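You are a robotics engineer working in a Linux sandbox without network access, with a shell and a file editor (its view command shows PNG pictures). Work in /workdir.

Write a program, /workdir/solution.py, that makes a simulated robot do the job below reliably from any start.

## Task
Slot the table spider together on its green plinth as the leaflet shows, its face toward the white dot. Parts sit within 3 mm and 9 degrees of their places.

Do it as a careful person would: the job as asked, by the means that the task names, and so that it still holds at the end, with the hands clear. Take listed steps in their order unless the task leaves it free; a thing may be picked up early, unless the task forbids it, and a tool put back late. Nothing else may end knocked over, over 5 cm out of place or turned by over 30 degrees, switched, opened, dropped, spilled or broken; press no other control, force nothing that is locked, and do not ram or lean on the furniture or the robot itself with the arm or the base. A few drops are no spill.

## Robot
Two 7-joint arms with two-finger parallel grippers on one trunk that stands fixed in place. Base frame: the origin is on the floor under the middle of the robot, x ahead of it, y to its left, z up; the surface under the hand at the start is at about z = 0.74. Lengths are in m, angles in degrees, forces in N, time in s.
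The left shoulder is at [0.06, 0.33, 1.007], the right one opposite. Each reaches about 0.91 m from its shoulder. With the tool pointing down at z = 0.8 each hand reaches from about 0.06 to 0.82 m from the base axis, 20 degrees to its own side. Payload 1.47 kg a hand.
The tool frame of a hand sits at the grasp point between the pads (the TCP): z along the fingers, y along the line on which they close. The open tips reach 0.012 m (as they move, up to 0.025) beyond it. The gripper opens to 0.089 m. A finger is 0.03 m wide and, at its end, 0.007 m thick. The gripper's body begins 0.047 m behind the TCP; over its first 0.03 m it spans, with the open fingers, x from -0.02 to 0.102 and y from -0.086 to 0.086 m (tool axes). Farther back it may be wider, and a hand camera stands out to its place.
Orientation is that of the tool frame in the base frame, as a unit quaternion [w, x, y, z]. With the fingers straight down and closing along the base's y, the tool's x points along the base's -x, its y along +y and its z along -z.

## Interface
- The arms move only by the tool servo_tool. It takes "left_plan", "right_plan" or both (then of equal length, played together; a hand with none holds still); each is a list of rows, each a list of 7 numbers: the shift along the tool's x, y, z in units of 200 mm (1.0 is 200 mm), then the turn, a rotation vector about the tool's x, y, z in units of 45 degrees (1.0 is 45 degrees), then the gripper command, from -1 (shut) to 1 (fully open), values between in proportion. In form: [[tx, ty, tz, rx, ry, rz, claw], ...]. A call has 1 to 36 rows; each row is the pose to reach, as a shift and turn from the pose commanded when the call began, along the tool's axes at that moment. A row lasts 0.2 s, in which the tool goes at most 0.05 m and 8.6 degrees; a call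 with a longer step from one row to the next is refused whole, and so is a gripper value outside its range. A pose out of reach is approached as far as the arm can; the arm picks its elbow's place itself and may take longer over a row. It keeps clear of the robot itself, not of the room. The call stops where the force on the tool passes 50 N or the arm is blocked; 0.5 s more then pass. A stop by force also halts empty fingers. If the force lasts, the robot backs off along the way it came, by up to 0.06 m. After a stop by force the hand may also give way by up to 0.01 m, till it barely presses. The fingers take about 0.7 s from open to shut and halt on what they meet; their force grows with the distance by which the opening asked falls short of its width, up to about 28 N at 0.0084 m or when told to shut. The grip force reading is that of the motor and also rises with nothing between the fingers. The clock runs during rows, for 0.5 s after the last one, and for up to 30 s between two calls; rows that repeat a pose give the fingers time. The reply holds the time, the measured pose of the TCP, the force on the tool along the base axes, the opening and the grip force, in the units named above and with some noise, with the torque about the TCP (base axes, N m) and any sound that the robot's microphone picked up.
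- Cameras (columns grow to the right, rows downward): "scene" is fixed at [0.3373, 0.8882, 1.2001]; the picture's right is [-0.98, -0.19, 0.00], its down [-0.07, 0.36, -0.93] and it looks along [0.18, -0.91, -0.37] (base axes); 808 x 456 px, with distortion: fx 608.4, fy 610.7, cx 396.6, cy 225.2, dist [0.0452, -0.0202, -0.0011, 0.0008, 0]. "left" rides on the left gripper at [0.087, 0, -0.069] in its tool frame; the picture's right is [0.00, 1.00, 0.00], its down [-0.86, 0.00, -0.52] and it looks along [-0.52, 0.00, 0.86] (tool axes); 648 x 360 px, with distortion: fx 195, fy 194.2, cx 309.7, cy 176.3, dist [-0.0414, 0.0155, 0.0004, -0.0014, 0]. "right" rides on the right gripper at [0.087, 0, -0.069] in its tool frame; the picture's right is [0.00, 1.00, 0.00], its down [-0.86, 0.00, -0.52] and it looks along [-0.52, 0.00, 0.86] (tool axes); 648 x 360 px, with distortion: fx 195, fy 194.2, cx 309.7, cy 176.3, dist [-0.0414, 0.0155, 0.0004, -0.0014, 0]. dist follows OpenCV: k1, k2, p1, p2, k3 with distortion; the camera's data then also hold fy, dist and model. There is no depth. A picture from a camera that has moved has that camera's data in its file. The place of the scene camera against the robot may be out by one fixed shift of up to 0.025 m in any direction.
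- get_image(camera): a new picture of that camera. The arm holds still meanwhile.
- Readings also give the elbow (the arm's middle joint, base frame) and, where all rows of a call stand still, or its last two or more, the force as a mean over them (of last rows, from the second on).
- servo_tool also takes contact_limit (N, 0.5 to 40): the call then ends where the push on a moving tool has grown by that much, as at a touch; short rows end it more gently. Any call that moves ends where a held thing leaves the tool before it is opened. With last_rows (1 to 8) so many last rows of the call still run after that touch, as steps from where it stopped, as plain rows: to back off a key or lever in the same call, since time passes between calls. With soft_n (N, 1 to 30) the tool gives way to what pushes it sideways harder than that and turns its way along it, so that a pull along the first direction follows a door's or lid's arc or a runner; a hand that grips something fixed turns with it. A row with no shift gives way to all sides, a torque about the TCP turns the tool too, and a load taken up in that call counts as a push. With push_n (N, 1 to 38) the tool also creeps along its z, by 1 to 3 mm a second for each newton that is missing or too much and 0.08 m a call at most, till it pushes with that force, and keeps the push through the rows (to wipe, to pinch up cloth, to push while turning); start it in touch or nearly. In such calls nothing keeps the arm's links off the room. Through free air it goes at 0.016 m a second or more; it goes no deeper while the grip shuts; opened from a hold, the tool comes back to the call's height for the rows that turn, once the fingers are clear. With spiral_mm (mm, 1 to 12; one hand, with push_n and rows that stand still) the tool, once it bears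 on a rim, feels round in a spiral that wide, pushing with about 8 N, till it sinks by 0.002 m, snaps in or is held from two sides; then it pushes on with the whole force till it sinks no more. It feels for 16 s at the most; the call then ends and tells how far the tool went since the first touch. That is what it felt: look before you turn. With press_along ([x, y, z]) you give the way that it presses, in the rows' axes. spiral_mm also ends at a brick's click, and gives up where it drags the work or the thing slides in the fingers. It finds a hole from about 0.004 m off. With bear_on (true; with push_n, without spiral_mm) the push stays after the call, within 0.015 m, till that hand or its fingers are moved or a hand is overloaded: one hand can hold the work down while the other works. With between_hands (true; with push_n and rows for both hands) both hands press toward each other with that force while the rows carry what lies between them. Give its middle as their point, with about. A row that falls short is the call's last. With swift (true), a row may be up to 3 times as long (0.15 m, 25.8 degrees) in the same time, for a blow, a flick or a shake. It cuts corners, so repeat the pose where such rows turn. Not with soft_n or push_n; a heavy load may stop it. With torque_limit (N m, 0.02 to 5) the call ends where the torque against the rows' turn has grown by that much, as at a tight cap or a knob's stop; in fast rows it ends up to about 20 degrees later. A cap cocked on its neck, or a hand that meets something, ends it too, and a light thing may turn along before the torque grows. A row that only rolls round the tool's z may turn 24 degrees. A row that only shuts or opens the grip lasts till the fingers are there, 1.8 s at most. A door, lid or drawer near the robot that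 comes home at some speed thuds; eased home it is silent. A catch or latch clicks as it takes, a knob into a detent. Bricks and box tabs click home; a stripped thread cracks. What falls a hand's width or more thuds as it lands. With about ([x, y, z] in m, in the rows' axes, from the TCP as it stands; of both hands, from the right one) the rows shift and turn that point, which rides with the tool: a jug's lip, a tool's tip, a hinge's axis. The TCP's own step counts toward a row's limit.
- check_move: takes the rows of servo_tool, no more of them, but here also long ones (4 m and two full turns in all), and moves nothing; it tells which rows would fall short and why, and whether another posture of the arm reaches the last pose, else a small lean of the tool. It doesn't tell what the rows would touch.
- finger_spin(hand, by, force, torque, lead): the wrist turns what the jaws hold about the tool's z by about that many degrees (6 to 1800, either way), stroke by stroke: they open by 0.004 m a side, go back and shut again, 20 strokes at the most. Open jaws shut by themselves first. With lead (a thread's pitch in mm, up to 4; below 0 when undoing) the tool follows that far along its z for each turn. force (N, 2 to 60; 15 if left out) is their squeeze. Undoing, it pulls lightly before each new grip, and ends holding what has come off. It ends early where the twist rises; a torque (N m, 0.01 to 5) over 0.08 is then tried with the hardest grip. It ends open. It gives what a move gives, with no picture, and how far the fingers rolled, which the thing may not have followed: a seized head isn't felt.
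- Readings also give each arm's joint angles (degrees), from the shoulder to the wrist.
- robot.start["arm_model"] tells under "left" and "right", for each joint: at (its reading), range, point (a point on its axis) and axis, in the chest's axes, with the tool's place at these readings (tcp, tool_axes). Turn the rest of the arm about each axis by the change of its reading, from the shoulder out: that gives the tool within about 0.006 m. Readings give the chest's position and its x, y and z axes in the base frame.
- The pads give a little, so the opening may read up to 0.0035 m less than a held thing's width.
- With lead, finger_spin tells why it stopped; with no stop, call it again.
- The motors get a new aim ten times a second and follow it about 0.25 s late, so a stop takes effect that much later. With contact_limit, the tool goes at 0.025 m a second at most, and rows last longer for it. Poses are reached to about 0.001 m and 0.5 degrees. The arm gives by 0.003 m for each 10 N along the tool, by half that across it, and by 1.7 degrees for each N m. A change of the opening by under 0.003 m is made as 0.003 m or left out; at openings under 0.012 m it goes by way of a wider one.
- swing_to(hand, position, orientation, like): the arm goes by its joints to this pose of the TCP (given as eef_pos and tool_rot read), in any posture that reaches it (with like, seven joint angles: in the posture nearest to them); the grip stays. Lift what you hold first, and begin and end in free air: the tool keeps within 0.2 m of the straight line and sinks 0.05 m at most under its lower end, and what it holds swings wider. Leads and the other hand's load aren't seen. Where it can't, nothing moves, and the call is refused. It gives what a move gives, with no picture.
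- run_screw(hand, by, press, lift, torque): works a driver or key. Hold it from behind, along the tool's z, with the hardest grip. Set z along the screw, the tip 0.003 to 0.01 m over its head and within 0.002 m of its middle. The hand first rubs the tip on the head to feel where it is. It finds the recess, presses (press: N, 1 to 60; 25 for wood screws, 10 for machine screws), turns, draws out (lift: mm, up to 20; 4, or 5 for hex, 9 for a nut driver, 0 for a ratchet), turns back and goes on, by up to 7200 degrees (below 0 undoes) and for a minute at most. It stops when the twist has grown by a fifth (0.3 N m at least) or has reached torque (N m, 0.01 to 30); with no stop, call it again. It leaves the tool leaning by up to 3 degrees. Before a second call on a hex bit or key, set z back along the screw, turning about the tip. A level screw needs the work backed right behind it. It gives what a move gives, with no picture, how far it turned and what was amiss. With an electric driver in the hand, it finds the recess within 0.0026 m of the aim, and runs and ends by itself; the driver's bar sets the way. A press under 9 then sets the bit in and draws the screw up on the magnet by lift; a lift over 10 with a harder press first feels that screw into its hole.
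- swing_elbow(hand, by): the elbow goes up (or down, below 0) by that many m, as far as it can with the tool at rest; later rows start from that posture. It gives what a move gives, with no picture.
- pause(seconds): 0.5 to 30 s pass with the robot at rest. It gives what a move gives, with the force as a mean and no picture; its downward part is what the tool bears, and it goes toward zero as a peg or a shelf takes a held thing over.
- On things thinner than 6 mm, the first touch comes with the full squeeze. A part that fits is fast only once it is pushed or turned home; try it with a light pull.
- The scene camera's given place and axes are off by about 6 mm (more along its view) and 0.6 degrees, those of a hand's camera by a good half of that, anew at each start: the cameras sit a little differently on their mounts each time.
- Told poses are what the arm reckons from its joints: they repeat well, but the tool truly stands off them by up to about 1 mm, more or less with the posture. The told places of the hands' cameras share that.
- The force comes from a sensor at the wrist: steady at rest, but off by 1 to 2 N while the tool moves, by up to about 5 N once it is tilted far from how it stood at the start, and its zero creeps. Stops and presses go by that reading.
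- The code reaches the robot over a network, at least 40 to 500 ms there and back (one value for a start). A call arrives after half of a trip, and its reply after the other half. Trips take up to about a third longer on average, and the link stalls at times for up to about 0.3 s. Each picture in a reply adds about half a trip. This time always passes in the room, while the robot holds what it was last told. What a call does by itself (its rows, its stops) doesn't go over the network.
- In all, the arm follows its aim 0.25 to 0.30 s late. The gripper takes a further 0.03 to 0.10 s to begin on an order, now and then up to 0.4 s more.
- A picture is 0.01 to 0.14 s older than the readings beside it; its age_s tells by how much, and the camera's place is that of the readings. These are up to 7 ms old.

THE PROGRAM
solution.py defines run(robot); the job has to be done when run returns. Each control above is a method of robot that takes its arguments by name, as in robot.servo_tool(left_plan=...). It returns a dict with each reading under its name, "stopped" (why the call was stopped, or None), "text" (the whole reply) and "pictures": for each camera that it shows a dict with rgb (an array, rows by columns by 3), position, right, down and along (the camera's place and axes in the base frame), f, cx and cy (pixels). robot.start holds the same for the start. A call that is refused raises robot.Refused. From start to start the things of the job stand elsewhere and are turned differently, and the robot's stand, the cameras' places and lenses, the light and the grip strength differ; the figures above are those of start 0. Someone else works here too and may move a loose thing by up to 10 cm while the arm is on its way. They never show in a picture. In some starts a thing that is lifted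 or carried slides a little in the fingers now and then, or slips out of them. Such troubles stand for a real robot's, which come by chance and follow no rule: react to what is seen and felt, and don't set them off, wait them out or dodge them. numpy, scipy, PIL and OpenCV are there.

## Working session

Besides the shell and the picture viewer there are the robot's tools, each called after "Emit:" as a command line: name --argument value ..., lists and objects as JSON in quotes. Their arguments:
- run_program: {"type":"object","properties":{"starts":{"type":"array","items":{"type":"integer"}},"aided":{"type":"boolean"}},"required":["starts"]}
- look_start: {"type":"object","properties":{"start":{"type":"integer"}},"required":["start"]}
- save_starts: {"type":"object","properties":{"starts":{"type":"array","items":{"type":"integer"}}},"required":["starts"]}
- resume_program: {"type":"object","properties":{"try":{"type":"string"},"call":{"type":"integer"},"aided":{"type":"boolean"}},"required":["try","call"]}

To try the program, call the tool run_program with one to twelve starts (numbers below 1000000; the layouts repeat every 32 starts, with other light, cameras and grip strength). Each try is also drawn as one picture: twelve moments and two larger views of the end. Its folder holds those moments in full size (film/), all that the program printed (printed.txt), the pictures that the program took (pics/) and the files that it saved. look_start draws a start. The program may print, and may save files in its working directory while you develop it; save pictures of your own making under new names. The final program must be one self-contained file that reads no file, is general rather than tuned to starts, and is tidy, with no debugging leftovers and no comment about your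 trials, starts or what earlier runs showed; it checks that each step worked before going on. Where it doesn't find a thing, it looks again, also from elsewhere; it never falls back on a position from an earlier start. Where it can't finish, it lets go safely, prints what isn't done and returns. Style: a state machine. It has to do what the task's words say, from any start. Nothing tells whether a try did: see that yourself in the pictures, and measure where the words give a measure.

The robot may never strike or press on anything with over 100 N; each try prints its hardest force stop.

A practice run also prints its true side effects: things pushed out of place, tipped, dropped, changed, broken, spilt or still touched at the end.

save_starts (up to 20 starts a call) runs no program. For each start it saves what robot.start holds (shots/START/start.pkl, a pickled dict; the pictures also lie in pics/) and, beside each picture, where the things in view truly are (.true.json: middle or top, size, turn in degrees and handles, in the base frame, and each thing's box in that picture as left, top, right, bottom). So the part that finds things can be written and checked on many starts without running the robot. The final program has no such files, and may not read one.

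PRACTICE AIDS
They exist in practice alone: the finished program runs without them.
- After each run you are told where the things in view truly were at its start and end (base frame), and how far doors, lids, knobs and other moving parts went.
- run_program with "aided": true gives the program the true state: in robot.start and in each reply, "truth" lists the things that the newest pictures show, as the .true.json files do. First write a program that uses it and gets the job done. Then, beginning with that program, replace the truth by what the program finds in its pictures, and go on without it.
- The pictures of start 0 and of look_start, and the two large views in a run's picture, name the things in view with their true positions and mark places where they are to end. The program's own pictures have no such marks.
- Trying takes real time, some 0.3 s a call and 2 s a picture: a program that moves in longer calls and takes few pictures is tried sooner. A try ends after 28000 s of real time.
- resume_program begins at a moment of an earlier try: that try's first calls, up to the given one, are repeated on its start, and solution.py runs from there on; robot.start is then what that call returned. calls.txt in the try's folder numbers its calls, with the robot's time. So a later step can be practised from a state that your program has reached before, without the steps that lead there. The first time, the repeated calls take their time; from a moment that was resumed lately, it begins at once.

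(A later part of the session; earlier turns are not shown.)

```bash
cd /workdir && cat src/p7_job.py
```

```text
# ---------------------------------------------------------------------------------------------
# The job: each state is a method that returns the next one
# ---------------------------------------------------------------------------------------------
MOST_TROUBLES = 30
TRIES_A_HOLD = 4
CARRYING_STEP = 0.018


class Job:
    def __init__(self, robot):
        self.arms, self.bench = Arms(robot), Bench()
        self.random = np.random.default_rng(0)
        self.calibrated = set()
        self.part = None              # the part in work
        self.plan = None              # how it goes to its seat
        self.pinch = None             # how it is taken, or held
        self.handover = None          # where it changes hands
        self.onward = None            # the state that goes on with it once it is in a hand
        self.pull = None              # the board to drag, and by how much
        self.drop = 0.0               # how far the held part is over its seat
        self.put_off = set()          # loose parts that wait while their twin goes first
        self.amiss = []               # plates that the last look did not find in their seats
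        self.troubles = self.tries = 0

    def run(self):
        state = self.survey
        while state:
            try:
                state = state()
            except (Trouble, self.arms.robot.Refused) as trouble:
                print(f"{state.__name__}: {trouble}")
                self.troubles += 1
                self.tries += 1
                if state == self.finish:
                    break
                state = self.recover if self.troubles <= MOST_TROUBLES + 2 else self.finish
        missing = [plate.name for plate in self.amiss + [plate for plate, _ in STEPS[len(self.bench.seated):]]]
        print("Not in place: " + ", ".join(missing) if missing else "The spider is together.")

    # ----- looking round ---------------------------------------------------------------------

    def survey(self):
        """Find the plinth and the racks, if need be from several places."""
        arms, bench = self.arms, self.bench
        for place in None, (0.47, 0.17, 20), (0.55, 0.25, 280), (0.5, 0.3, 70):
            for hand in HANDS:
                if place and hand != self.holder():
                    arms.travel(hand, tool_pose((place[0], place[1] * SIDE[hand], 1.02), place[2] * SIDE[hand]))
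            views = arms.look(*HANDS)
            for board in bench.boards:
                if board in bench.lost:
                    bench.find(board, views, [view for view in views if view.hand not in self.calibrated])
            if bench.lost.isdisjoint(bench.boards):
                return self.calibrate
        raise Trouble("cannot see the " + " and the ".join(board.shape.name for board in bench.boards if board in bench.lost))

    def calibrate(self):
        """Learn how each camera sits on its hand, from several views of the same boards."""
        arms, bench = self.arms, self.bench
        for hand in [hand for hand in HANDS if hand not in self.calibrated]:
            arms.take_turn(hand)
            arms.opening[hand] = 0.0
            boards = [bench.plinth, max(bench.racks, key=lambda rack: SIDE[hand] * rack.pose[1, 3])]
            focus, views = np.mean([board.pose[:3, 3] for board in boards], axis=0), []
            for yaw, lean, back, height in (30, 0, 0.12, 0.22), (100, 20, 0.03, 0.19), (190, 0, 0.02, 0.18), (270, 0, 0.03, 0.17):
                pose = frame(focus) @ tool_pose((0, 0, height), yaw * SIDE[hand], lean)
                arms.travel(hand, within_reach(hand, moved(pose, back * unit(pose[:3, 0] * (1, 1, 0)))))
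                views += arms.look(hand)
            free = {arms.mount[hand]: spread(3, 3, 7, 0.5, 0.5, 0.5), **{board: spread(8, 8, 0.5, 0.15, 0.15, 3) for board in boards},
                    **{view.slack: spread(0.3, 0.3, 0.3, 0.06, 0.06, 0.06) for view in views}}
            fit(views, boards, free, bench.scene(), WIDE_SEARCH)
            for view, board in product(views, boards):
                result = fit([view], bench.group(board), {board: spread(1, 1, 0.5)}, bench.scene(), (1.5,))
                if result[board][1] > 60 and max(result[board][0], pooled(result)) < 0.5:
                    arms.mount[hand].pose = np.eye(4)
                    bench.lost.add(board)
                    raise Trouble(f"the views of the {board.shape.name} do not agree")
            self.calibrated.add(hand)
        return self.choose

    def look_around(self, spot):
        """Five views of a spot from all sides; the boards near it are fitted to them."""
        arms, bench, views = self.arms, self.bench, []
        hand = bench.hand_for(spot)
        arms.take_turn(hand)
        arms.opening[hand] = 0.0
        for yaw, x, y in (70, -0.13, -0.09), (70, 0, -0.03), (110, 0.1, -0.09), (250, 0.1, 0.09), (290, -0.13, 0.09):
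            pose = tool_pose((0, 0, EMPTY_HEIGHT + 0.01), yaw * SIDE[hand])
            eye = np.array([spot[0] + x, spot[1] + y * SIDE[hand], 0])
            arms.travel(hand, within_reach(hand, moved(pose, eye - CAMERA_IN_TOOL[0, 3] * pose[:3, 0])))
            views += arms.look(hand)
        for board in bench.boards:
            if norm(board.pose[:2, 3] - spot[:2]) < 0.25:
                bench.track(board, views)
        return views

    # ----- taking a part from its rack ---------------------------------------------------------

    def choose(self):
        """Pick out the leaflet's next part and a way to carry it; bring things within reach first."""
        bench = self.bench
        if self.holder():
            return self.onward if self.tries < TRIES_A_HOLD else self.lay_down
        if len(bench.seated) == len(STEPS):
            return self.put_back
        plate = STEPS[len(bench.seated)][0]
        self.part = min(bench.waiting(plate), key=lambda part: (part in self.put_off, *bench.rank(part)))
        if self.part.bearer is None:
            return self.search
        self.pull = bench.plinth, bench.plinth_pull() if bench.seated else np.zeros(3)
        if self.pull[1].any():
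            return self.drag
        hand = bench.hand_for(self.part.bearer.pose[:3, 3])
        for back in np.arange(0, 0.12, 0.005):
            self.plan = plan_transfer(hand, plate, moved(self.part.place(), (-back, 0, 0)), bench.plinth.pose @ bench.next_seat())
            if self.plan:
                self.pull = self.part.bearer, np.array([-back - 0.006, 0, 0])
                return self.drag if back else self.pick
        raise Trouble(f"no way to carry the {plate.name} to its place")

    def close_on(self, hand, part, grasp):
        """Close the fingers on a part that stands in a board. Returns its pose in the tool frame."""
        arms, bench, board = self.arms, self.bench, part.bearer
        arms.take_turn(hand)
        arms.opening[hand] = 0.04 if board in bench.racks or len(bench.seated) < 2 else 0.008
        arms.travel(hand, within_reach(hand, moved(lifted(part.place() @ grasp, EMPTY_HEIGHT), (-0.03, 0, 0))))
        bench.track(board, arms.look(hand))
        arms.go(hand, moved(part.place() @ grasp, 0.028 * UP), step=0.02)
        views = arms.look(hand)
        share, count = bench.track(board, views)[part]
        if count > 30 and share < 0.4 and board in bench.racks:
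            self.let_slip(part)
            raise Trouble(f"the {part.shape.name} is not in its slot")
        if arms.feel(hand, arms.aim[hand] @ inv(views[0].tools[hand]) @ part.place() @ grasp, 6) > 2 * MM:
            raise Trouble(f"something is in the way of the fingers at the {part.shape.name}")
        views = arms.look(hand)
        bench.track(board, views)
        if not arms.grab(hand, THICK):
            if board in bench.racks:
                self.let_slip(part)
            raise Trouble(f"the fingers did not get the {part.shape.name}")
        seen = to_step(grasp @ inv(views[0].tools[hand]) @ part.place())
        return inv(grasp) @ from_step(seen * (1, 0, 1, 0, 1, 0))

    def drag(self):
        """Slide a board over the table by a part that stands in it."""
        arms, bench, (board, pull), ways = self.arms, self.bench, self.pull, []
        for hand, part, flip in product(HANDS, bench.group(board)[1:], FLIPS):
            for cost, grasp in grasps_of(part.shape) if part.shape is not SPINE or len(bench.seated) < 2 else ():
                tool = part.place() @ flip @ grasp
                if all(reaches(hand, moved(tool, by)) for by in (0 * UP, 0.03 * UP, pull)):
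                    ways.append((cost + 30 * norm(tool[:2, 3] - board.pose[:2, 3]) + stretch(hand, tool)
                                 + 100 * (board is bench.plinth and part is not bench.seated[-1]), hand, part, flip @ grasp))
        if not ways:
            raise Trouble(f"cannot reach the {board.shape.name}")
        _, hand, part, grasp = min(ways, key=lambda way: way[0])
        self.close_on(hand, part, grasp)
        start = arms.aim[hand]
        arms.feel(hand, moved(start, pull), 14, step=0.005)
        done = (arms.aim[hand] - start)[:3, 3] * (1, 1, 0)
        board.pose = moved(board.pose, done)
        bench.dragged[board] += done
        arms.grip(hand, 0.03 if board in bench.racks or len(bench.seated) < 2 else 0.008)
        arms.go(hand, moved(arms.aim[hand], 0.03 * UP), step=0.015)
        bench.track(board, arms.look(hand))
        return self.choose

    def pick(self):
        """Take the part and draw it out of its slot."""
        self.pinch, self.onward = Pinch(self.plan.hand, self.plan.grasp, THICK), self.carry
        return self.draw_out(self.close_on(self.plan.hand, self.part, self.plan.grasp), 0.022 * UP)

    def draw_out(self, in_tool, way):
        """Note that the part is in the hand, and move it gently off what it rests on."""
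        arms, hand = self.arms, self.pinch.hand
        self.part.pose, self.part.bearer, self.tries = in_tool, hand, 0
        self.put_off.discard(self.part)
        if arms.feel(hand, moved(arms.aim[hand], way), 12) > 4 * MM:
            self.let_slip(self.part)
            raise Trouble(f"the {self.part.shape.name} did not come along")
        return self.onward

    def holder(self):
        return self.part.bearer if self.part and self.part.bearer in HANDS else None

    def check_grip(self):
        if not self.arms.holds(self.pinch.hand, self.pinch.width):
            raise Trouble(f"the {self.part.shape.name} has slipped out of the fingers")

    def let_slip(self, part):
        """Note that a part is loose, somewhere near where it was last."""
        part.pose, part.bearer = part.place(self.arms.poses()), None
        self.bench.lost.add(part)

    # ----- putting it in its place -------------------------------------------------------------

    def target(self):
        """The pose on the plinth that the part in hand goes to."""
        return self.bench.next_seat() @ self.plan.flip

    def hover_height(self, close):
        """How far over its seat the part is held: just over the slot, or clear of the seated parts."""
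        plate = self.part.shape
        if plate is SPINE:
            return TAB_DEPTH + (0.004 if close else 0.025)
        tops = [SPINE_TOP] + [other.pose[2, 3] + min(other.shape.height, 0.077) for other in self.bench.seated[-2:] if not close]
        return max(tops) + (0.005 if close else 0.012) - plate.mouth - self.target()[2, 3]

    def over_seat(self, height):
        return self.bench.plinth.pose @ shift(z=height) @ self.target() @ inv(self.part.pose)

    def carry(self):
        """Bring the part over its place, and the other hand to where it can watch."""
        arms, bench, hand, part = self.arms, self.bench, self.plan.hand, self.part
        height = carrying_height(part.shape)
        arms.rest(OTHER[hand])
        arms.travel(hand, within_reach(hand, lifted(self.over_seat(0), height)), height, CARRYING_STEP)
        self.check_grip()
        bench.track(bench.plinth, arms.look(hand))
        arms.go(hand, self.over_seat(self.hover_height(False)), step=0.02)
        arms.opening[OTHER[hand]] = 0.0
        poses = plan_watch(arms, OTHER[hand], part, arms.aim[hand], bench.scene(part))
        if not poses:
            raise Trouble("there is no place to watch from")
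        arms.travel(OTHER[hand], poses[3 * self.tries % len(poses)])
        return self.align

    def look_together(self):
        """Views of the plinth from the working hand and from the watching one, tied together."""
        bench, hand = self.bench, self.plan.hand
        own, other = views = self.arms.look(hand, OTHER[hand])
        results = (bench.track(bench.plinth, [own]),
                   fit([other], bench.group(bench.plinth), {other.slack: spread(2, 2, 2, 0.5, 0.5, 0.5)}, bench.scene()))
        if bench.seated:
            spine = {view: result[bench.seated[0]] for view, result in zip(views, results)}
            if sum(count for _, count in spine.values()) > 300 and pooled(spine) < 0.3:
                while bench.seated:
                    self.let_slip(bench.seated.pop())
                self.tries = TRIES_A_HOLD
                raise Trouble("the spine no longer stands in the plinth")
        return views, {bench.plinth: BOARD_SPREAD, other.slack: spread(1, 1, 1, 0.3, 0.3, 0.3)}

    def measure(self):
        """Fit the held part, which may have slid, and the plinth. Returns the tool's pose as its camera tells it."""
        bench, part = self.bench, self.part
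        self.check_grip()
        views, free = self.look_together()
        last = part.pose
        if follow_slide(views, part, bench.scene()) < 0.5:
            part.pose = last
            raise Trouble(f"cannot make out the {part.shape.name} in the fingers")
        fit(views, bench.group(bench.plinth) + [part], {**free, part: spread(0.5, 0.2, 0.5, 0.2, 0.5, 0.2)}, bench.scene(), (2, 1.5))
        return views[0].tools[self.plan.hand]

    def align(self):
        """Come down to just over the slot, correcting by what both cameras see."""
        arms, hand = self.arms, self.plan.hand
        for attempt in range(6):
            tool = self.measure()
            goal = self.over_seat(self.hover_height(True))
            mouth = self.part.pose @ shift(z=self.part.shape.mouth)
            miss = to_step(inv(goal @ mouth) @ tool @ mouth)
            if norm(miss[:2]) < (0.5 + 0.15 * attempt) * MM and abs(miss[2]) < 2.5 * MM and norm(miss[3:]) < 1.5:
                self.drop = self.hover_height(True) + miss[2]
                return self.seat
            step = arms.aim[hand] @ inv(tool) @ goal
            arms.go(hand, lifted(step, arms.aim[hand][2, 3]), step, step=0.012)
        raise Trouble(f"cannot hold the {self.part.shape.name} steady over its slot")

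    def seat(self):
        """Lower the part slowly into its slot. The spine feels for its slots; a part that has missed twice tries to each side."""
        arms, hand, plate = self.arms, self.plan.hand, self.part.shape
        start, across = arms.aim[hand], (arms.aim[hand] @ self.part.pose)[:3, 0]
        for aside in (0, 2, -2) if self.tries >= 2 and plate is not SPINE else (0,):
            top = moved(start, aside * MM * across)
            if aside:
                arms.go(hand, top)
            bottom = moved(top, -(self.drop + 2 * MM) * UP)
            short = arms.feel(hand, bottom, 5, step=0.0013) - 2 * MM
            if short > 3.5 * MM and plate is SPINE:
                arms.play(hand, [arms.aim[hand]] * 3, push_n=12, spiral_mm=3, press_along=(start[:3, :3].T @ -UP).tolist())
                arms.aim[hand] = arms.pose(hand)
                short = arms.aim[hand][2, 3] - bottom[2, 3] - 2 * MM
            self.check_grip()
            if short < (3.5 if plate is SPINE else 5) * MM:
                return self.release
            arms.go(hand, top, step=0.005)
        raise Trouble(f"the {plate.name} stopped {short / MM:.0f} mm over its seat")

    def release(self):
        """Open just enough to clear the part but not its neighbour, and draw the hand up."""
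        arms, bench, hand, part = self.arms, self.bench, self.plan.hand, self.part
        arms.grip(hand, 0.02 if part.shape is SPINE else 0.008)
        part.pose, part.bearer = self.target(), bench.plinth
        aside = moved(arms.aim[hand], -0.8 * MM * bench.plinth.pose[:3, 0])
        arms.go(hand, aside, moved(aside, 0.02 * UP), moved(aside, 0.065 * UP), step=0.01)
        return self.verify

    def sits_right(self, part, views, free, within=2.3 * MM):
        seat = part.pose
        result = fit(views, self.bench.group(self.bench.plinth) if free else [part], {**free, part: spread(1, 1, 4, 2, 3, 2)}, self.bench.scene())
        right, part.pose = result[part][0] > 0.5 and sits_at(part, seat, within), seat
        return right

    def verify(self):
        """See that the part sits in its place."""
        if not self.sits_right(self.part, *self.look_together()):
            raise Trouble(f"the {self.part.shape.name} does not sit right")
        self.bench.seated.append(self.part)
        self.tries = 0
        self.arms.rest(OTHER[self.plan.hand])
        return self.choose

    # ----- getting a fallen part back ----------------------------------------------------------

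    def search(self):
        """Look for the loose part round its last place, then over the whole table."""
        bench, part = self.bench, self.part
        bench.lost.add(part)
        last = apply(part.pose, part.shape.middle)
        beside = [rack.pose[:3, 3] + (0, 0.22 * SIDE[bench.hand_for(rack.pose[:3, 3])], 0) for rack in bench.racks]
        others = [middle + (x, 0, 0) + self.random.uniform(-0.03, 0.03, 3)
                  for middle in [board.pose[:3, 3] for board in bench.boards] + beside for x in (-0.08, 0.1)]
        for spot in [last] + sorted(others, key=lambda spot: norm(spot - last)):
            for _ in range(3):
                share = bench.find_part(part, self.look_around(spot), spot)
                place = apply(part.pose, part.shape.middle)
                if share > 0.6 and norm(place[:2] - spot[:2]) < 0.07:
                    bench.lost.discard(part)
                    return self.retrieve
                if share < 0.45 or norm(place[:2] - spot[:2]) < 0.02:
                    break
                spot = place
        part.pose = frame(last - part.shape.middle)
        self.put_off.add(part)
        self.troubles += MOST_TROUBLES // 3
        raise Trouble(f"cannot find the {part.shape.name}")

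    def retrieve(self):
        """Choose how to take the loose part: by its faces if it stands, by its edges if it lies."""
        bench, part, plate = self.bench, self.part, self.part.shape
        seat, clutter = bench.plinth.pose @ bench.next_seat(), Clutter(bench.scene(part))
        for flip in FLIPS[:1] if plate is SPINE else FLIPS:
            if sits_at(part, seat @ flip):
                part.pose, part.bearer = bench.next_seat() @ flip, bench.plinth
                bench.seated.append(part)
                return self.choose
        for play in 2 * PLAY, PLAY, PLAY / 3:
            plans = [plan_transfer(hand, plate, part.pose, seat, lambda tool: clutter.room(hand, tool, THICK + play) > (play - PLAY) / 4)
                     for hand in HANDS]
            if any(plans):
                self.plan = min(filter(None, plans), key=lambda plan: plan.cost)
                self.pinch, self.onward = Pinch(self.plan.hand, self.plan.grasp, THICK, play), self.carry
                return self.pick_up
        pinches = roomy_pinches(part, edge_pinches(plate, part.pose), clutter, self.random)
        middle = (max(0.52, min(rack.pose[0, 3] for rack in bench.racks) - 0.1), 0, 0.97)
        for self.pinch in pinches[:80]:
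            self.handover, self.plan = plan_handover(self.pinch, plate, middle, seat)
            if self.plan:
                self.onward = self.hand_over
                return self.pick_up
        for taker in {OTHER[pinch.hand] for pinch in pinches if bench.seated}:
            self.pull = bench.plinth, bench.plinth_pull(taker)
            if self.pull[1].any():
                return self.drag
        pinches += roomy_pinches(part, face_pinches(plate), clutter, self.random)
        if pinches:
            self.pinch, self.onward = pinches[0], self.lay_down
            self.troubles += 1
            return self.pick_up
        self.put_off.add(part)
        raise Trouble(f"no way to get at the {plate.name}")

    def pick_up(self):
        """Take the loose part. Fingers that take it by its edges first feel for the surface beside it."""
        arms, part, pinch, hand = self.arms, self.part, self.pinch, self.pinch.hand
        arms.take_turn(hand)
        arms.opening[hand] = pinch.width + pinch.play
        path = approach(part.pose @ pinch.grasp)
        arms.travel(hand, within_reach(hand, path[0]))
        arms.go(hand, *path[1:3], step=0.015)
        views = arms.look(hand)
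        share, count = fit(views, [part], {part: spread(1, 0.2, 1, 0.2, 1, 0.2)}, self.bench.scene(), (3, 2, 1.5))[part]
        if count > 60 and share < 0.35:
            raise Trouble(f"the {part.shape.name} has moved")
        goal = arms.aim[hand] @ inv(views[0].tools[hand]) @ part.pose @ pinch.grasp
        growth = finger_reach(pinch.width) - finger_reach(pinch.width + pinch.play)
        beyond = (growth + 2 * MM) * (pinch.width > THICK)
        if arms.feel(hand, goal @ shift(z=beyond), 4, step=0.003) > beyond + 2.8 * MM:
            raise Trouble(f"something is in the way of the fingers at the {part.shape.name}")
        if beyond:
            arms.go(hand, arms.aim[hand] @ shift(z=-growth - 0.3 * MM))
        if not arms.grab(hand, pinch.width):
            raise Trouble(f"the fingers did not get the {part.shape.name}")
        in_tool = inv(arms.aim[hand]) @ goal @ inv(pinch.grasp) if beyond else inv(pinch.grasp)
        return self.draw_out(in_tool, 0.025 * unit(UP - goal[:3, 2]))

    def hand_over(self):
        """Hold the part out aslant; the other hand takes it by its faces."""
        arms, part, giver, taker = self.arms, self.part, self.pinch.hand, self.plan.hand
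        arms.rest(taker)
        arms.travel(giver, self.handover @ self.pinch.grasp, TALLEST + 0.05 + part.shape.half_width, CARRYING_STEP)
        self.check_grip()
        arms.opening[taker] = THICK + 1.5 * PLAY
        tool = part.place(arms.poses()) @ self.plan.grasp
        arms.travel(taker, tool @ shift(z=-0.12))
        arms.go(taker, tool @ shift(z=-0.04), step=0.02)
        views = arms.look(giver, taker)
        free = {part: spread(3, 1, 3, 4, 6, 4), views[1].slack: spread(0.7, 0.7, 0.7, 0.15, 0.15, 0.15)}
        if fit_afresh(views, part, free, [], 36)[0] < 0.4:
            raise Trouble(f"cannot make out the {part.shape.name} in the fingers")
        tool = part.place(arms.poses()) @ self.plan.grasp
        arms.go(taker, tool @ shift(z=-0.03), step=0.02)
        if arms.feel(taker, tool, 3) > 2 * MM or not arms.grab(taker, THICK):
            raise Trouble(f"the {taker} hand did not get the {part.shape.name}")
        arms.grip(giver, self.pinch.width + self.pinch.play)
        part.pose, part.bearer = inv(self.plan.grasp), taker
        self.pinch, self.onward, self.tries = Pinch(taker, self.plan.grasp, THICK), self.carry, 0
        arms.go(giver, arms.aim[giver] @ shift(z=-0.08), step=0.02)
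        return self.carry

    def lay_down(self):
        """Lay the held part on a free place of a rack, from where it can be taken anew."""
        arms, part, hand, width = self.arms, self.part, self.pinch.hand, self.pinch.width
        clutter = Clutter(self.bench.scene(part))
        for spot, yaw in product(clutter.free_spots(), self.random.permutation(np.arange(45, 316, 45))):
            tool = tool_pose(spot, yaw * SIDE[hand], 0, 35 * (width == THICK))
            body = apply(tool @ part.pose, part.shape.points[::3])
            lowest = min(body[:, 2].min() - THICK / 2, apply(tool, hand_points(width))[:, 2].min())
            by = np.r_[(spot - body.mean(0))[:2], spot[2] - lowest + 1 * MM]
            tool = moved(tool, by)
            if clutter.room(hand, tool, width + PLAY) > 4 * MM and norm((body + by)[:, None, :2] - clutter.points[:, :2], axis=2).min() > 0.012:
                break
        else:
            raise Trouble(f"there is no room to lay the {part.shape.name} down")
        height = TALLEST + 0.05 + part.shape.half_width
        arms.rest(OTHER[hand])
        arms.travel(hand, within_reach(hand, lifted(tool, height)), height, CARRYING_STEP)
        arms.go(hand, moved(tool, 0.025 * UP), step=0.02)
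        arms.feel(hand, tool, 4)
        self.let_slip(part)
        return self.recover

    # ----- ending ------------------------------------------------------------------------------

    def recover(self):
        """Get the empty hands clear, then look for whatever has moved."""
        arms, bench, part = self.arms, self.bench, self.part
        if self.holder() and not arms.holds(self.holder(), self.pinch.width):
            self.let_slip(part)
        if part and part.bearer is bench.plinth and part not in bench.seated:
            self.let_slip(part)
        for hand in sorted(HANDS, key=lambda hand: arms.aim[hand][2, 3], reverse=True):
            if hand != self.holder():
                arms.withdraw(hand)
        if self.troubles > MOST_TROUBLES:
            return self.lay_down if self.holder() else self.finish
        return self.calibrate if bench.lost.isdisjoint(bench.boards) else self.survey

    def put_back(self):
        """Push the plinth back to where it stood, with the open fingers on its near edge."""
        arms, bench, plinth = self.arms, self.bench, self.bench.plinth
        way = -bench.dragged[plinth]
        while norm(way) > 0.03 and min(board_gap(plinth, moved(plinth.pose, way), rack) for rack in bench.racks) < 2 * MM:
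            way = 0.9 * way
        if norm(way) <= 0.03 or self.tries > 2:
            return self.review
        inward = max((sign * plinth.pose[:3, axis] for sign in (1, -1) for axis in (0, 1)), key=lambda axis: axis @ way)
        corner = plinth.pose[:3, 3] - inward * (PLINTH.half[0] + 0.008) - 5 * MM * UP
        tool = tool_pose(corner, heading(inward), -8) @ shift(x=FINGER_HALF, z=-finger_reach(FULL_GAP))
        hand = max(HANDS, key=lambda hand: wrap(winding(hand, moved(tool, way))))
        arms.take_turn(hand)
        arms.opening[hand] = FULL_GAP
        arms.travel(hand, moved(lifted(tool, EMPTY_HEIGHT), -0.02 * inward))
        before = plinth.pose
        bench.track(plinth, arms.look(hand))
        tool = plinth.pose @ inv(before) @ tool
        arms.go(hand, moved(tool, 0.03 * UP - 0.01 * inward), step=0.02)
        if arms.feel(hand, tool, 4) > 2 * MM:
            raise Trouble("something is in the way of the fingers at the plinth")
        done = way - unit(way) * arms.feel(hand, moved(tool, way + 0.008 * inward), 14, step=0.005)
        plinth.pose, bench.dragged[plinth] = moved(plinth.pose, done), np.zeros(3)
        clear = moved(arms.aim[hand], -0.02 * inward)
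        arms.go(hand, moved(clear, 4 * MM * UP), lifted(clear, EMPTY_HEIGHT + 0.04), step=0.02)
        bench.lost.add(plinth)
        return self.survey

    def review(self):
        """Look the finished spider over."""
        views = self.look_around(self.bench.plinth.pose[:3, 3])
        self.amiss = [part.shape for part in self.bench.seated if not self.sits_right(part, views, {}, 3 * MM)]
        return self.finish

    def finish(self):
        for hand in HANDS:
            self.arms.withdraw(hand)


def run(robot):
    Job(robot).run()
```

```bash
cd /workdir && cat src/p3_vision.py src/p3b_loose.py
```

```text
# ---------------------------------------------------------------------------------------------
# Seeing: outlines are fitted to the edges in the hand cameras' pictures
# ---------------------------------------------------------------------------------------------
CAMERA_IN_TOOL = tidy(frame((0.0866, 0, -0.0696), np.array([(0, 1, 0), (-0.8557, 0, -0.5175), (-0.5175, 0, 0.8557)]).T))
WIDE_SEARCH = (10, 7, 5, 3, 2, 1.5)       # in pixels, round after round


def finger_reach(gap):
    """How far the tips stand beyond the TCP at this opening."""
    return np.sqrt(0.055 ** 2 - (gap / 2 - 0.0089) ** 2) - 0.030


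def hand_boxes(gap):
    """Boxes (low corner, high corner) in the tool frame that enclose the fingers and the palm."""
    tip, pad = finger_reach(gap), gap / 2
    one = [((-0.017, pad, tip - 0.045), (0.017, pad + 0.009, tip + 0.001)),
           ((-0.011, pad, tip - 0.045), (0.011, pad + 0.015, tip - 0.006)),
           ((-0.018, pad, -0.060), (0.018, pad + 0.035, tip - 0.036)),
           ((-0.018, min(pad, 0.015), -0.060), (0.018, max(pad + 0.045, 0.07), tip - 0.052))]
    other = [((a[0], -b[1], a[2]), (b[0], -a[1], b[2])) for a, b in one]
    return np.array(one + other + [((-0.03, -0.06, -0.15), (0.03, 0.06, -0.055))])


@dataclass(eq=False)
class Thing:
    """A shape and its pose on its bearer: another thing, a hand (by name) or None for the base."""
    shape: object
    pose: np.ndarray
    bearer: object = None

    def place(self, tools=None):
        if isinstance(self.bearer, Thing):
            return self.bearer.place(tools) @ self.pose
        return tools[self.bearer] @ self.pose if self.bearer else self.pose


class View:
    """One picture of a hand's camera; mount is that camera's offset from its told place."""

    def __init__(self, picture, hand, mount, tools, gaps):
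        self.hand, self.mount, self.gaps = hand, mount, gaps
        self.image = cv2.GaussianBlur(picture["rgb"].astype(np.float32), (0, 0), 0.5)
        self.told = tidy(frame(picture["position"], np.array([picture[k] for k in ("right", "down", "along")]).T))
        self.tools = {**tools, hand: self.told @ inv(CAMERA_IN_TOOL)}
        self.slack = Thing(None, np.eye(4))
        self.focal = np.array([picture["f"], picture.get("fy", picture["f"])])
        self.centre = np.array([picture["cx"], picture["cy"]])
        self.lens = picture.get("dist", np.zeros(5))

    @property
    def camera(self):
        return self.told @ self.mount.pose @ self.slack.pose

    def place_of(self, thing):
        return thing.place(self.tools)

    def pixels(self, points):
        """Pixels of points given in the camera's frame."""
        x, y = np.clip(points[..., :2] / np.maximum(points[..., 2:], 1e-3), -2.5, 2.5).T
        k1, k2, p1, p2, k3 = self.lens
        r2 = x * x + y * y
        gain = 1 + r2 * (k1 + r2 * (k2 + r2 * k3))
        bent = np.array([x * gain + 2 * p1 * x * y + p2 * (r2 + 2 * x * x),
                         y * gain + 2 * p2 * x * y + p1 * (r2 + 2 * y * y)])
        return bent.T * self.focal + self.centre

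    def project(self, points):
        return self.pixels(apply(inv(self.camera), points))

    def footprint(self, height):
        """Where each pixel's ray meets a level plane."""
        grid = np.indices(self.image.shape[1::-1], float).T.reshape(-1, 1, 2)
        flat = cv2.undistortPoints((grid - self.centre) / self.focal, np.eye(3), np.array(self.lens))[:, 0]
        rays = np.insert(flat, 2, 1, axis=1) @ self.camera[:3, :3].T
        return self.camera[:3, 3] + rays * (height - self.camera[2, 3]) / np.minimum(rays[:, 2:], -0.05)

    def sample(self, pixels):
        return cv2.remap(self.image, pixels.astype(np.float32), None, cv2.INTER_LINEAR, borderMode=cv2.BORDER_REPLICATE)

    def colours(self, points):
        return self.sample(self.project(points)[:, None])[:, 0] if len(points) else np.zeros((0, 3))

    def sees(self, points, others=()):
        """Which points (base frame) are in the picture and clear of the hands and the other things."""
        pixels = self.project(points)
        seen = ((pixels > 5) & (pixels < np.array(self.image.shape[1::-1]) - 6)).all(1)
        seen &= apply(inv(self.camera), points)[:, 2] > 0.02
        seen[seen] = ~self.covered(points[seen], others, 1 * MM)
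        return seen

    def covered(self, points, others, margin):
        """Which points have a hand, or one of the things grown by the margin, in front of them."""
        eye, hidden = self.camera[:3, 3], np.zeros(len(points), bool)
        for hand, tool in self.tools.items():
            local = apply(inv(tool), points)
            rays = apply(inv(tool), eye) - local
            for low, high in hand_boxes(self.gaps[hand]):
                start, end = clip_to_box(local, rays, low, high)
                hidden |= start < end
        for other in others:
            back = inv(self.place_of(other))
            hidden |= other.shape.hides(apply(back, points), apply(back, eye), margin)
        return hidden


@dataclass
class Match:
    """Outline points of a thing, and where their edges were found in a view."""
    view: View
    thing: Thing
    points: np.ndarray
    normals: np.ndarray
    found: np.ndarray
    weights: np.ndarray

    def misses(self):
        return ((self.view.project(apply(self.view.place_of(self.thing), self.points)) - self.found) * self.normals).sum(1)


def match_edges(view, thing, scene, reach):
    """Search across each visible outline point, within reach pixels, for an edge of the right look."""
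    place = view.place_of(thing)
    eye = apply(inv(place), view.camera[:3, 3])
    points, ways, outward, looks = thing.shape.edges(eye, view.focal[0])
    others = [other for other in scene if other is not thing]
    keep = view.sees(apply(place, points), others)
    if isinstance(thing.shape, Plate):
        keep &= ~thing.shape.hides(points, eye, -0.4 * MM)
        # A dark cut edge does not show against a dark plate, and may be the lighter one against any other.
        beyond, dark = apply(place, points + 0.2 * unit(points - eye)), keep & np.isin(looks, (DARK, DARK_LINE))
        on_dark, on_bright = dark.copy(), dark & (looks == DARK)
        plates = [other for other in others if isinstance(other.shape, Plate)]
        on_dark[dark] = view.covered(beyond[dark], [other for other in plates if other.shape.colour in DARK_COLOURS], 2 * MM)
        on_bright[on_bright] = view.covered(beyond[on_bright], plates, 0)
        keep &= ~on_dark | (looks == DARK_LINE)
        looks[on_bright] = EITHER
        points[on_dark, 1], looks[on_dark] = np.sign(eye[1]) * THICK / 2, thing.shape.face_look
    pixels = view.project(apply(place, points))
    along = view.project(apply(place, points + ways * MM)) - pixels
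    keep &= norm(along, axis=1) > 0.15
    points, outward, looks, pixels, along = (a[keep] for a in (points, outward, looks, pixels, along))
    if not len(points):
        return Match(view, thing, points, pixels, pixels, np.zeros(0))
    density = np.minimum(norm(along, axis=1), 1.0)
    along = unit(along)
    normals = along[:, ::-1] * (1, -1)
    normals *= np.where(((view.project(apply(place, points + outward * MM)) - pixels) * normals).sum(1) < 0, -1, 1)[:, None]

    offsets = np.arange(-reach - 2.5, reach + 2.51, 0.5)
    grid = pixels[:, None] + offsets[None, :, None] * normals[:, None]
    profile = sum(view.sample(grid + side * along[:, None]) for side in (-0.8, 0, 0.8)) / 3
    grey = profile @ np.array([0.35, 0.5, 0.15], np.float32)
    rise = grey[:, 5:-3] - grey[:, 3:-5]
    bump = (grey[:, 4:-4] - (grey[:, :-8] + grey[:, 8:]) / 2) * 0.7
    steps, tones = profile[:, 5:-3] - profile[:, 3:-5], unit(profile[:, 4:-4] + 1)
    change = norm(steps - 0.65 * tones * (steps * tones).sum(2, keepdims=True), axis=2)      # hue counts more than shade
    chroma = np.ptp(profile, axis=2)
    fading = np.minimum(change, 1.5 * (chroma[:, 3:-5] - chroma[:, 5:-3]))
    strength = np.choose(looks[:, None], [rise, -rise, change, bump, -bump, fading])
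    before, here, after = strength[:, :-2], strength[:, 1:-1], strength[:, 2:]
    contrast = here / (0.3 * grey[:, 5:-5] + 25)
    offsets = offsets[5:-5]
    score = np.where((here >= before) & (here > after) & (contrast > 0.07),
                     np.sqrt(np.abs(contrast)) * np.exp(-0.7 * (offsets / reach) ** 2), 0)
    best = np.arange(len(points)), score.argmax(1)
    fine = 0.25 * (before - after)[best] / np.minimum((before - 2 * here + after)[best], -1e-6)
    found = pixels + (offsets[best[1]] + np.clip(fine, -0.25, 0.25))[:, None] * normals
    weights = np.where(score[best] > 0, np.clip(contrast[best] / 0.3, 0, 1) * density, 0)
    return Match(view, thing, points, normals, found, weights)


def spread(x=0.0, y=0.0, z=0.0, rx=0.0, ry=0.0, rz=0.0):
    """How far a pose may be off along and about its own axes, in mm and degrees."""
    return np.maximum([x * MM, y * MM, z * MM, rx, ry, rz], 1e-7)


def fit(views, things, free, scene=(), reaches=(6, 4, 3, 2, 1.5)):
    """Adjust the free poses (a dict of thing: spread) till the things' outlines lie on the edges.

    Returns for each thing the share of its visible outline that has an edge, and that outline's size.
    """
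    column = {thing: slice(6 * i, 6 * i + 6) for i, thing in enumerate(free)}
    first = {thing: thing.pose for thing in free}
    sigma = np.concatenate(list(free.values()))
    for reach in reaches:
        matches = [match_edges(view, thing, scene, reach) for view in views for thing in things]
        matches = [match for match in matches if len(match.points)]
        for _ in range(3):
            normal = np.eye(len(sigma))
            pull = np.concatenate([to_step(inv(first[thing]) @ thing.pose) for thing in free]) / sigma
            for match in matches:
                local = apply(inv(match.view.camera) @ match.view.place_of(match.thing), match.points)
                pixels = match.view.pixels(local)
                miss = ((pixels - match.found) * match.normals).sum(1)
                slope = np.array([((match.view.pixels(local + step) - pixels) * match.normals).sum(1)
                                  for step in np.eye(3) * 1e-5]).T / 1e-5
                rows = np.zeros((len(miss), len(sigma)))
                for mover in (match.thing, match.thing.bearer):
                    if mover in column:
                        back = inv(match.view.place_of(mover)) @ match.view.camera
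                        own = slope @ back[:3, :3].T
                        rows[:, column[mover]] = np.c_[own, np.radians(np.cross(apply(back, local), own))]
                for offset in (match.view.mount, match.view.slack):
                    if offset in column:
                        rows[:, column[offset]] = -np.c_[slope, np.radians(np.cross(local, slope))]
                weights = match.weights / (1 + (miss / (0.3 * reach)) ** 2) / 0.7 ** 2
                rows *= sigma
                normal += rows.T @ (rows * weights[:, None])
                pull += rows.T @ (weights * miss)
            step = -np.linalg.solve(normal, pull) * sigma
            for thing in free:
                thing.pose = thing.pose @ from_step(step[column[thing]])
    result = {}
    for thing in things:
        good = [hit for m in matches if m.thing is thing for hit in (m.weights > 0) & (np.abs(m.misses()) < 0.8)]
        result[thing] = (float(np.mean(good)) if good else 0.0, len(good))
    return result


def turn_to_slot(views, part, others, most):
    """Turn a round plate about its middle, by so many degrees at the most, till its slot lies on the one in the views."""
    plate = part.shape
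    line = np.outer(np.linspace(2.5 * MM, plate.slot_top - 1.5 * MM, 6), UP)

    def contrast(spin):
        steps, votes = np.zeros(len(line)), np.ones(len(line))
        for view in views:
            place = view.place_of(part) @ spin
            face = line + (0, np.sign(apply(inv(place), view.camera[:3, 3])[1]) * THICK / 2, 0)
            seen = view.sees(apply(place, face), [other for other in others if other is not part])
            slot, *flanks = (np.log(view.colours(apply(place, face + (x * MM, 0, 0))) + 20) for x in (0, -5.5, 5.5))
            steps += seen * (np.minimum(*(norm(slot - flank, axis=1) for flank in flanks)) - norm(np.subtract(*flanks), axis=1))
            votes += seen
        return np.mean(steps / votes) + np.min(steps / votes) + 0.2 * place[2, 2] + 0.1 * spin[2, 2]

    part.pose = part.pose @ max((frame(plate.middle) @ turn("y", angle) @ frame(-plate.middle) for angle in range(-most, most, 3)), key=contrast)


def fit_afresh(views, part, rough, others, most_turn):
    """Fit a plate whose pose is only roughly known. The rough spread may name other free poses too."""
    fit(views, [part], rough, others, WIDE_SEARCH[:-1] if part.bearer else WIDE_SEARCH[2:-1])
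    if part.shape.round:
        turn_to_slot(views, part, others, most_turn)
    return fit(views, [part], {thing: wide / 2 for thing, wide in rough.items()}, others, (3, 2, 1.5) if most_turn > 90 else (2, 1.5))[part]


def follow_slide(views, part, others):
    """Fit a held plate as it was and, if that fits badly, as if it had slid. Returns the share of its outline that has an edge."""
    share = fit(views, [part], {part: spread(1.2, 0.3, 1.2, 0.3, 2, 0.3)}, others, (2, 1.5))[part][0]
    if share > 0.87:
        return share
    near, pads = part.pose, shift(z=finger_reach(THICK) - 5 * MM)
    outcomes = [(share + 0.02, share, near)]

    def note(share):
        outcomes.append((share - 10 * min(norm((part.pose - near)[:3, 3]), 8 * MM), share, part.pose))

    note(fit_afresh(views, part, {part: spread(5, 0.3, 5, 0.3, 8, 0.3)}, others, 24)[0])
    for across, down, angle in product((0, -3, 3), (-1, 2, 5), (0, -5, 5)):
        part.pose = pads @ shift(across * MM, 0, down * MM) @ turn("y", angle) @ inv(pads) @ near
        note(fit(views, [part], {part: spread(3, 0.3, 3, 0.3, 4, 0.3)}, others, (3, 2))[part][0])
    _, share, part.pose = max(outcomes, key=lambda outcome: outcome[0])
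    return share


def has_colour(rgb, colour):
    """Which pixels could be of the colour, under any usual light."""
    r, g, b = np.moveaxis(rgb + 4.0, -1, 0)
    return {"green": (g > 1.13 * r) & (g > 1.25 * b),
            "wood": (r > 1.4 * b) & (r > 1.03 * g) & (g > 0.55 * r) & (g > 1.1 * b),
            "yellow": (r > 1.8 * b) & (g > 0.6 * r) & (g > 1.8 * b),
            "orange": (r > 1.7 * g) & (r > 2 * b),
            "purple": (b > 1.2 * g) & (r > 1.05 * g),
            "grey": (r < 1.5 * b) & (g < 1.3 * b) & (b < 1.2 * g) & (g > 25),
            "black": np.maximum(r, g) < 75}[colour]


def find_boards(views, board, count=1, others=()):
    """Rough poses and scores of the likeliest boards of this size and colour, from a plan view."""
    cell, top = 4 * MM, TABLE_Z + board.thick
    xs, ys = np.arange(0.2, 1.1, cell), np.arange(-0.8, 0.8, cell)
    ground = np.stack([*np.meshgrid(xs, ys, indexing="ij"), np.full((len(xs), len(ys)), top)], -1)
    votes, voters = np.zeros(ground.shape[:2], np.float32), np.zeros(ground.shape[:2], np.float32)
    for view in views:
        seen = view.sees(ground.reshape(-1, 3), others).reshape(votes.shape)
        coloured = has_colour(view.sample(view.project(ground.reshape(-1, 3)).reshape(*votes.shape, 2)), board.colour)
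        weight = seen / norm(ground - view.camera[:3, 3], axis=2) ** 4
        votes += weight * np.where(coloured, 1, -1)
        voters += weight
    votes /= np.maximum(voters, 1e-6)
    span = np.arange(-55, 56) * cell
    around = np.stack([*np.meshgrid(span, span, indexing="ij"), np.zeros((111, 111))], -1)
    angles = np.arange(0, 90 if board.half[0] == board.half[1] else 180, 2.0)
    scores = []
    for angle in angles:
        beyond = board.beyond(apply(turn("z", -angle), around))
        inside, border, outside = beyond < 0, (beyond < 0) & (beyond > -0.012), (beyond >= 0) & (beyond < 0.012)
        kernel = 0.4 * inside / inside.sum() + 0.3 * border / border.sum() - 0.3 * outside / outside.sum()
        scores.append(cv2.filter2D(votes, -1, kernel.astype(np.float32), borderType=cv2.BORDER_CONSTANT))
    scores, found = np.array(scores), []
    for _ in range(count):
        k, i, j = np.unravel_index(scores.argmax(), scores.shape)
        found.append((frame(ground[i, j]) @ turn("z", angles[k]), float(scores[k, i, j])))
        scores[:, norm(ground - ground[i, j], axis=2) < 0.2] = -1
    return found


def dot_brightness(views, pose, others=()):
    """How white the place of the dot is, were the plinth to lie like this."""
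    spot = apply(pose, DOT + np.array([(x, y, 0) for x in (-4, 0, 4) for y in (-4, 4)]) * MM)
    colours = np.vstack([view.colours(spot[view.sees(spot, others)]) for view in views])
    return float(np.median(colours.min(1) / (colours.max(1) + 5))) if len(colours) else 0.0


def colour_share(views, thing, others=()):
    """The share of the plate's visible face that has the plate's colour, and how many points show."""
    votes = []
    for view in views:
        points = apply(view.place_of(thing), thing.shape.inside)
        seen = view.sees(points, [other for other in others if other is not thing])
        votes.extend(has_colour(view.colours(points[seen]), thing.shape.colour))
    return (float(np.mean(votes)) if votes else 0.0), len(votes)


# ---------------------------------------------------------------------------------------------
# Finding a part that has fallen: it may lie, stand or lean anywhere
# ---------------------------------------------------------------------------------------------
def ground_height(points, boards):
    """The height of the board or the table under each point."""
    height = np.full(points.shape[:-1], TABLE_Z)
    for board in boards:
        height[board.shape.beyond(apply(inv(board.pose), points)) < 0] = board.pose[2, 3]
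    return height


def oddities(view, boards, plates):
    """Three maps of a view: what is unlike bare board or table, edges and thin dark lines, and where both count."""
    size = view.image.shape[:2]
    table, tops = view.footprint(TABLE_Z), view.footprint(boards[0].pose[2, 3])
    beyond = np.array([board.shape.beyond(apply(inv(board.pose), tops)) for board in boards])
    on_top = beyond.min(0) < 0
    known = (np.abs(beyond.min(0)) < 2.5 * MM) | (~on_top & view.covered(table, boards, 0))
    for board in boards:
        for plate, slot in board.shape.slots:
            known |= (np.abs(apply(inv(board.pose @ slot), tops)[:, :2]) < (plate.half_width + 2 * MM, 3.5 * MM)).all(1)
    counts = ~(known | view.covered(np.where(on_top[:, None], tops, table), plates, 2 * MM))
    counts = cv2.erode(counts.reshape(size).astype(np.float32), np.ones((3, 3)), borderValue=0)
    kernel = cv2.getStructuringElement(cv2.MORPH_ELLIPSE, (9, 9))
    surface = np.where(on_top, beyond.argmin(0), -1).reshape(size)
    nearness = beyond.min(0).reshape(size)
    odd, edges = np.zeros(size, np.float32), np.zeros(size, np.float32)
    for index in np.unique(surface):
        patterned = index >= 0 and boards[index].shape.lines
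        tones = np.log((cv2.morphologyEx(view.image, cv2.MORPH_OPEN, kernel) if patterned else view.image) + 12)
        here = surface == index
        edges[here] = norm(np.dstack(np.gradient(cv2.blur(tones, (2, 2)), axis=(0, 1)))[here], axis=1)
        typical = here & (counts > 0) & (nearness < 0.025)
        if typical.sum() > 200:
            change = tones[here] - np.median(tones[typical], axis=0)
            odd[here] = np.maximum((change.std(1) - 0.04) / 0.05, (-change.mean(1) - 0.5) / 0.25)
    grey = view.image.mean(2)
    lines = cv2.morphologyEx(grey, cv2.MORPH_BLACKHAT, kernel[1:-1, 1:-1]) / (cv2.dilate(grey, kernel) + 20)
    lines = np.maximum(cv2.dilate((lines - 0.08) / 0.2, np.ones((3, 3))), np.minimum((edges - 0.04) / 0.08, 0.8))
    odd = np.clip(odd, 0, 1)
    vast = cv2.blur(odd * counts, (95, 95)) > 0.8 * cv2.blur(counts, (95, 95)) + 0.02      # the floor, or a mat
    counts[(cv2.dilate(vast.astype(np.uint8), np.ones((95, 95))) > 0) & (nearness > 0) & (odd > 0.3)] = 0
    return np.dstack([odd, np.clip(lines, 0, 1), np.ones_like(grey)]) * counts[..., None]


def spread_out(ratings, places, count):
    """The indices of the best places, such that no neighbourhood takes more than a fifth of them."""
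    order = np.argsort(-ratings)
    _, squares = np.unique(places[order, :2] // 0.05 @ (1, 1000), return_inverse=True)
    ranks = np.zeros(len(order), int)
    for square in range(squares.max() + 1):
        ranks[squares == square] = np.arange((squares == square).sum())
    return order[np.argsort(ranks >= count / 5, kind="stable")[:count]]


def find_loose(views, plate, spot, boards, plates):
    """Rough poses and scores for a plate within 0.2 m of a spot, the best first.

    The views' oddities are cast into a grid of cells; random poses then climb toward the best cover of those.
    """
    cell, size = 3 * MM, np.array([134, 134, 50])
    low = np.array([spot[0] - 0.2, spot[1] - 0.2, TABLE_Z - 3.5 * MM])
    centres = low + cell * np.indices(size).reshape(3, -1).T
    votes = np.zeros((len(centres), 3), np.float32)
    for view in views:
        pixels = view.project(centres).astype(np.float32).reshape(size[0], -1, 2)
        votes += cv2.remap(oddities(view, boards, plates), pixels, None, cv2.INTER_LINEAR).reshape(-1, 3)
    face, line = (votes[:, :2] / np.maximum(votes[:, 2:], 2.5)).T ** np.array([[2.5], [1.5]])
    likely = np.interp(norm(centres[:, :2] - spot[:2], axis=1), (0.11, 0.25), (1, 0.5))
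    air = centres[:, 2] - ground_height(centres, boards)
    sharp = (np.array([face, line]) * likely * (air > -MM)).reshape(2, *size)
    sharp[:, [0, -1]] = sharp[:, :, [0, -1]] = sharp[..., -1] = 0

    def some(points):
        return points[np.linspace(0, len(points) - 1, 45).astype(int)]

    inside, rim, ring = (some(p) - plate.middle for p in (plate.inside, plate.points, plate.points + 5 * MM * plate.normals))

    def cells(points, turns, places):
        at = (turns.as_matrix() @ points.T + (places - low)[:, :, None]) / cell + 0.5
        return np.ravel_multi_index(at.astype(int).transpose(1, 0, 2), size, mode="clip")

    def scores(grids, turns, places):
        (face, line), (inner, edge, outer) = grids.reshape(2, -1), (cells(points, turns, places) for points in (inside, rim, ring))
        resting = np.interp(air[edge].min(1), (4 * MM, 12 * MM), (1, 0.65))
        return resting * (face[inner].mean(1) + line[edge].mean(1) - (face + line)[outer].mean(1))

    random, count = np.random.default_rng(0), 60000
    tilts = np.choose(random.integers(3, size=count), [90 * random.choice([-1, 1], count), 0, random.uniform(-90, 90, count)])
    spins = random.uniform(-180, 180, count) * (tilts != 0)
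    turns = Rotation.from_euler("ZXY", np.c_[random.uniform(-180, 180, count), tilts, spins], degrees=True)
    lure = np.maximum(sharp - [gaussian_filter(grid, 5) for grid in sharp], 0).sum(0).ravel().astype(float) ** 2 + 1e-12
    places = centres[random.choice(len(lure), count, p=lure / lure.sum())] - turns.apply(random.choice(inside, count))
    places[:, 2] -= (air[cells(rim, turns, places)].min(1) - THICK / 2) * (random.random(count) < 0.6)
    for blur, keep, strides in (2.0, 400, (8, 6, 5, 4)), (1.0, 150, (4, 3, 3, 2, 2)), (0.5, 40, (2, 1.5, 1, 1, 0.7)):
        grids = gaussian_filter(sharp, (0, blur, blur, blur))
        best = spread_out(scores(grids, turns, places), places, keep)
        turns, places = turns[best], places[best]
        for stride in strides:
            steps = random.normal(size=(keep, 40, 6)) * random.random((keep, 40, 1)) * stride * MM
            steps[:, 0] = 0
            parents, steps = np.repeat(np.arange(keep), 40), steps.reshape(-1, 6)
            turns, places = turns[parents] * Rotation.from_rotvec(steps[:, 3:] / plate.half_width), places[parents] + steps[:, :3]
            rating = scores(grids, turns, places)
            best = rating.reshape(keep, 40).argmax(1) + 40 * np.arange(keep)
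            turns, places, rating = turns[best], places[best], rating[best]
    return [(frame(places[i], turns[int(i)].as_matrix()) @ frame(-plate.middle), float(rating[i])) for i in np.argsort(-rating)]


def settle(views, part, guess, others):
    """Fit a loose part from a rough pose, freely and as lying flat. Returns its rating, share of outline with an edge, and pose."""
    plate, outcomes = part.shape, []
    boards = [other for other in others if isinstance(other.shape, Board)]

    def rate(rough, favour):
        share, count = fit_afresh(views, part, {part: rough}, others, 180)
        share *= min(count / 120, 1)
        outcomes.append((share * favour, share, part.pose))

    for flip in FLIPS if plate is SPINE else FLIPS[:1]:
        part.pose = guess @ flip
        rate(spread(4, 4, 4, 7, 8, 7), 1)
        rim, middle = apply(part.pose, plate.points), apply(part.pose, plate.middle)
        ground = ground_height(rim, boards)
        if np.abs(rim[:, 2] - ground.max()).max() < 14 * MM:
            flat = frame((*middle[:2], ground.max() + THICK / 2)) @ turn("z", heading(part.pose[:3, 0])) @ turn("x", 90 * np.sign(part.pose[2, 1]))
            part.pose = flat @ frame(-plate.middle)
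            rate(spread(4, 0, 4, 0, 8, 0), 1.03 if np.ptp(ground) else 1.2)
    return max(outcomes, key=lambda outcome: outcome[0])
```

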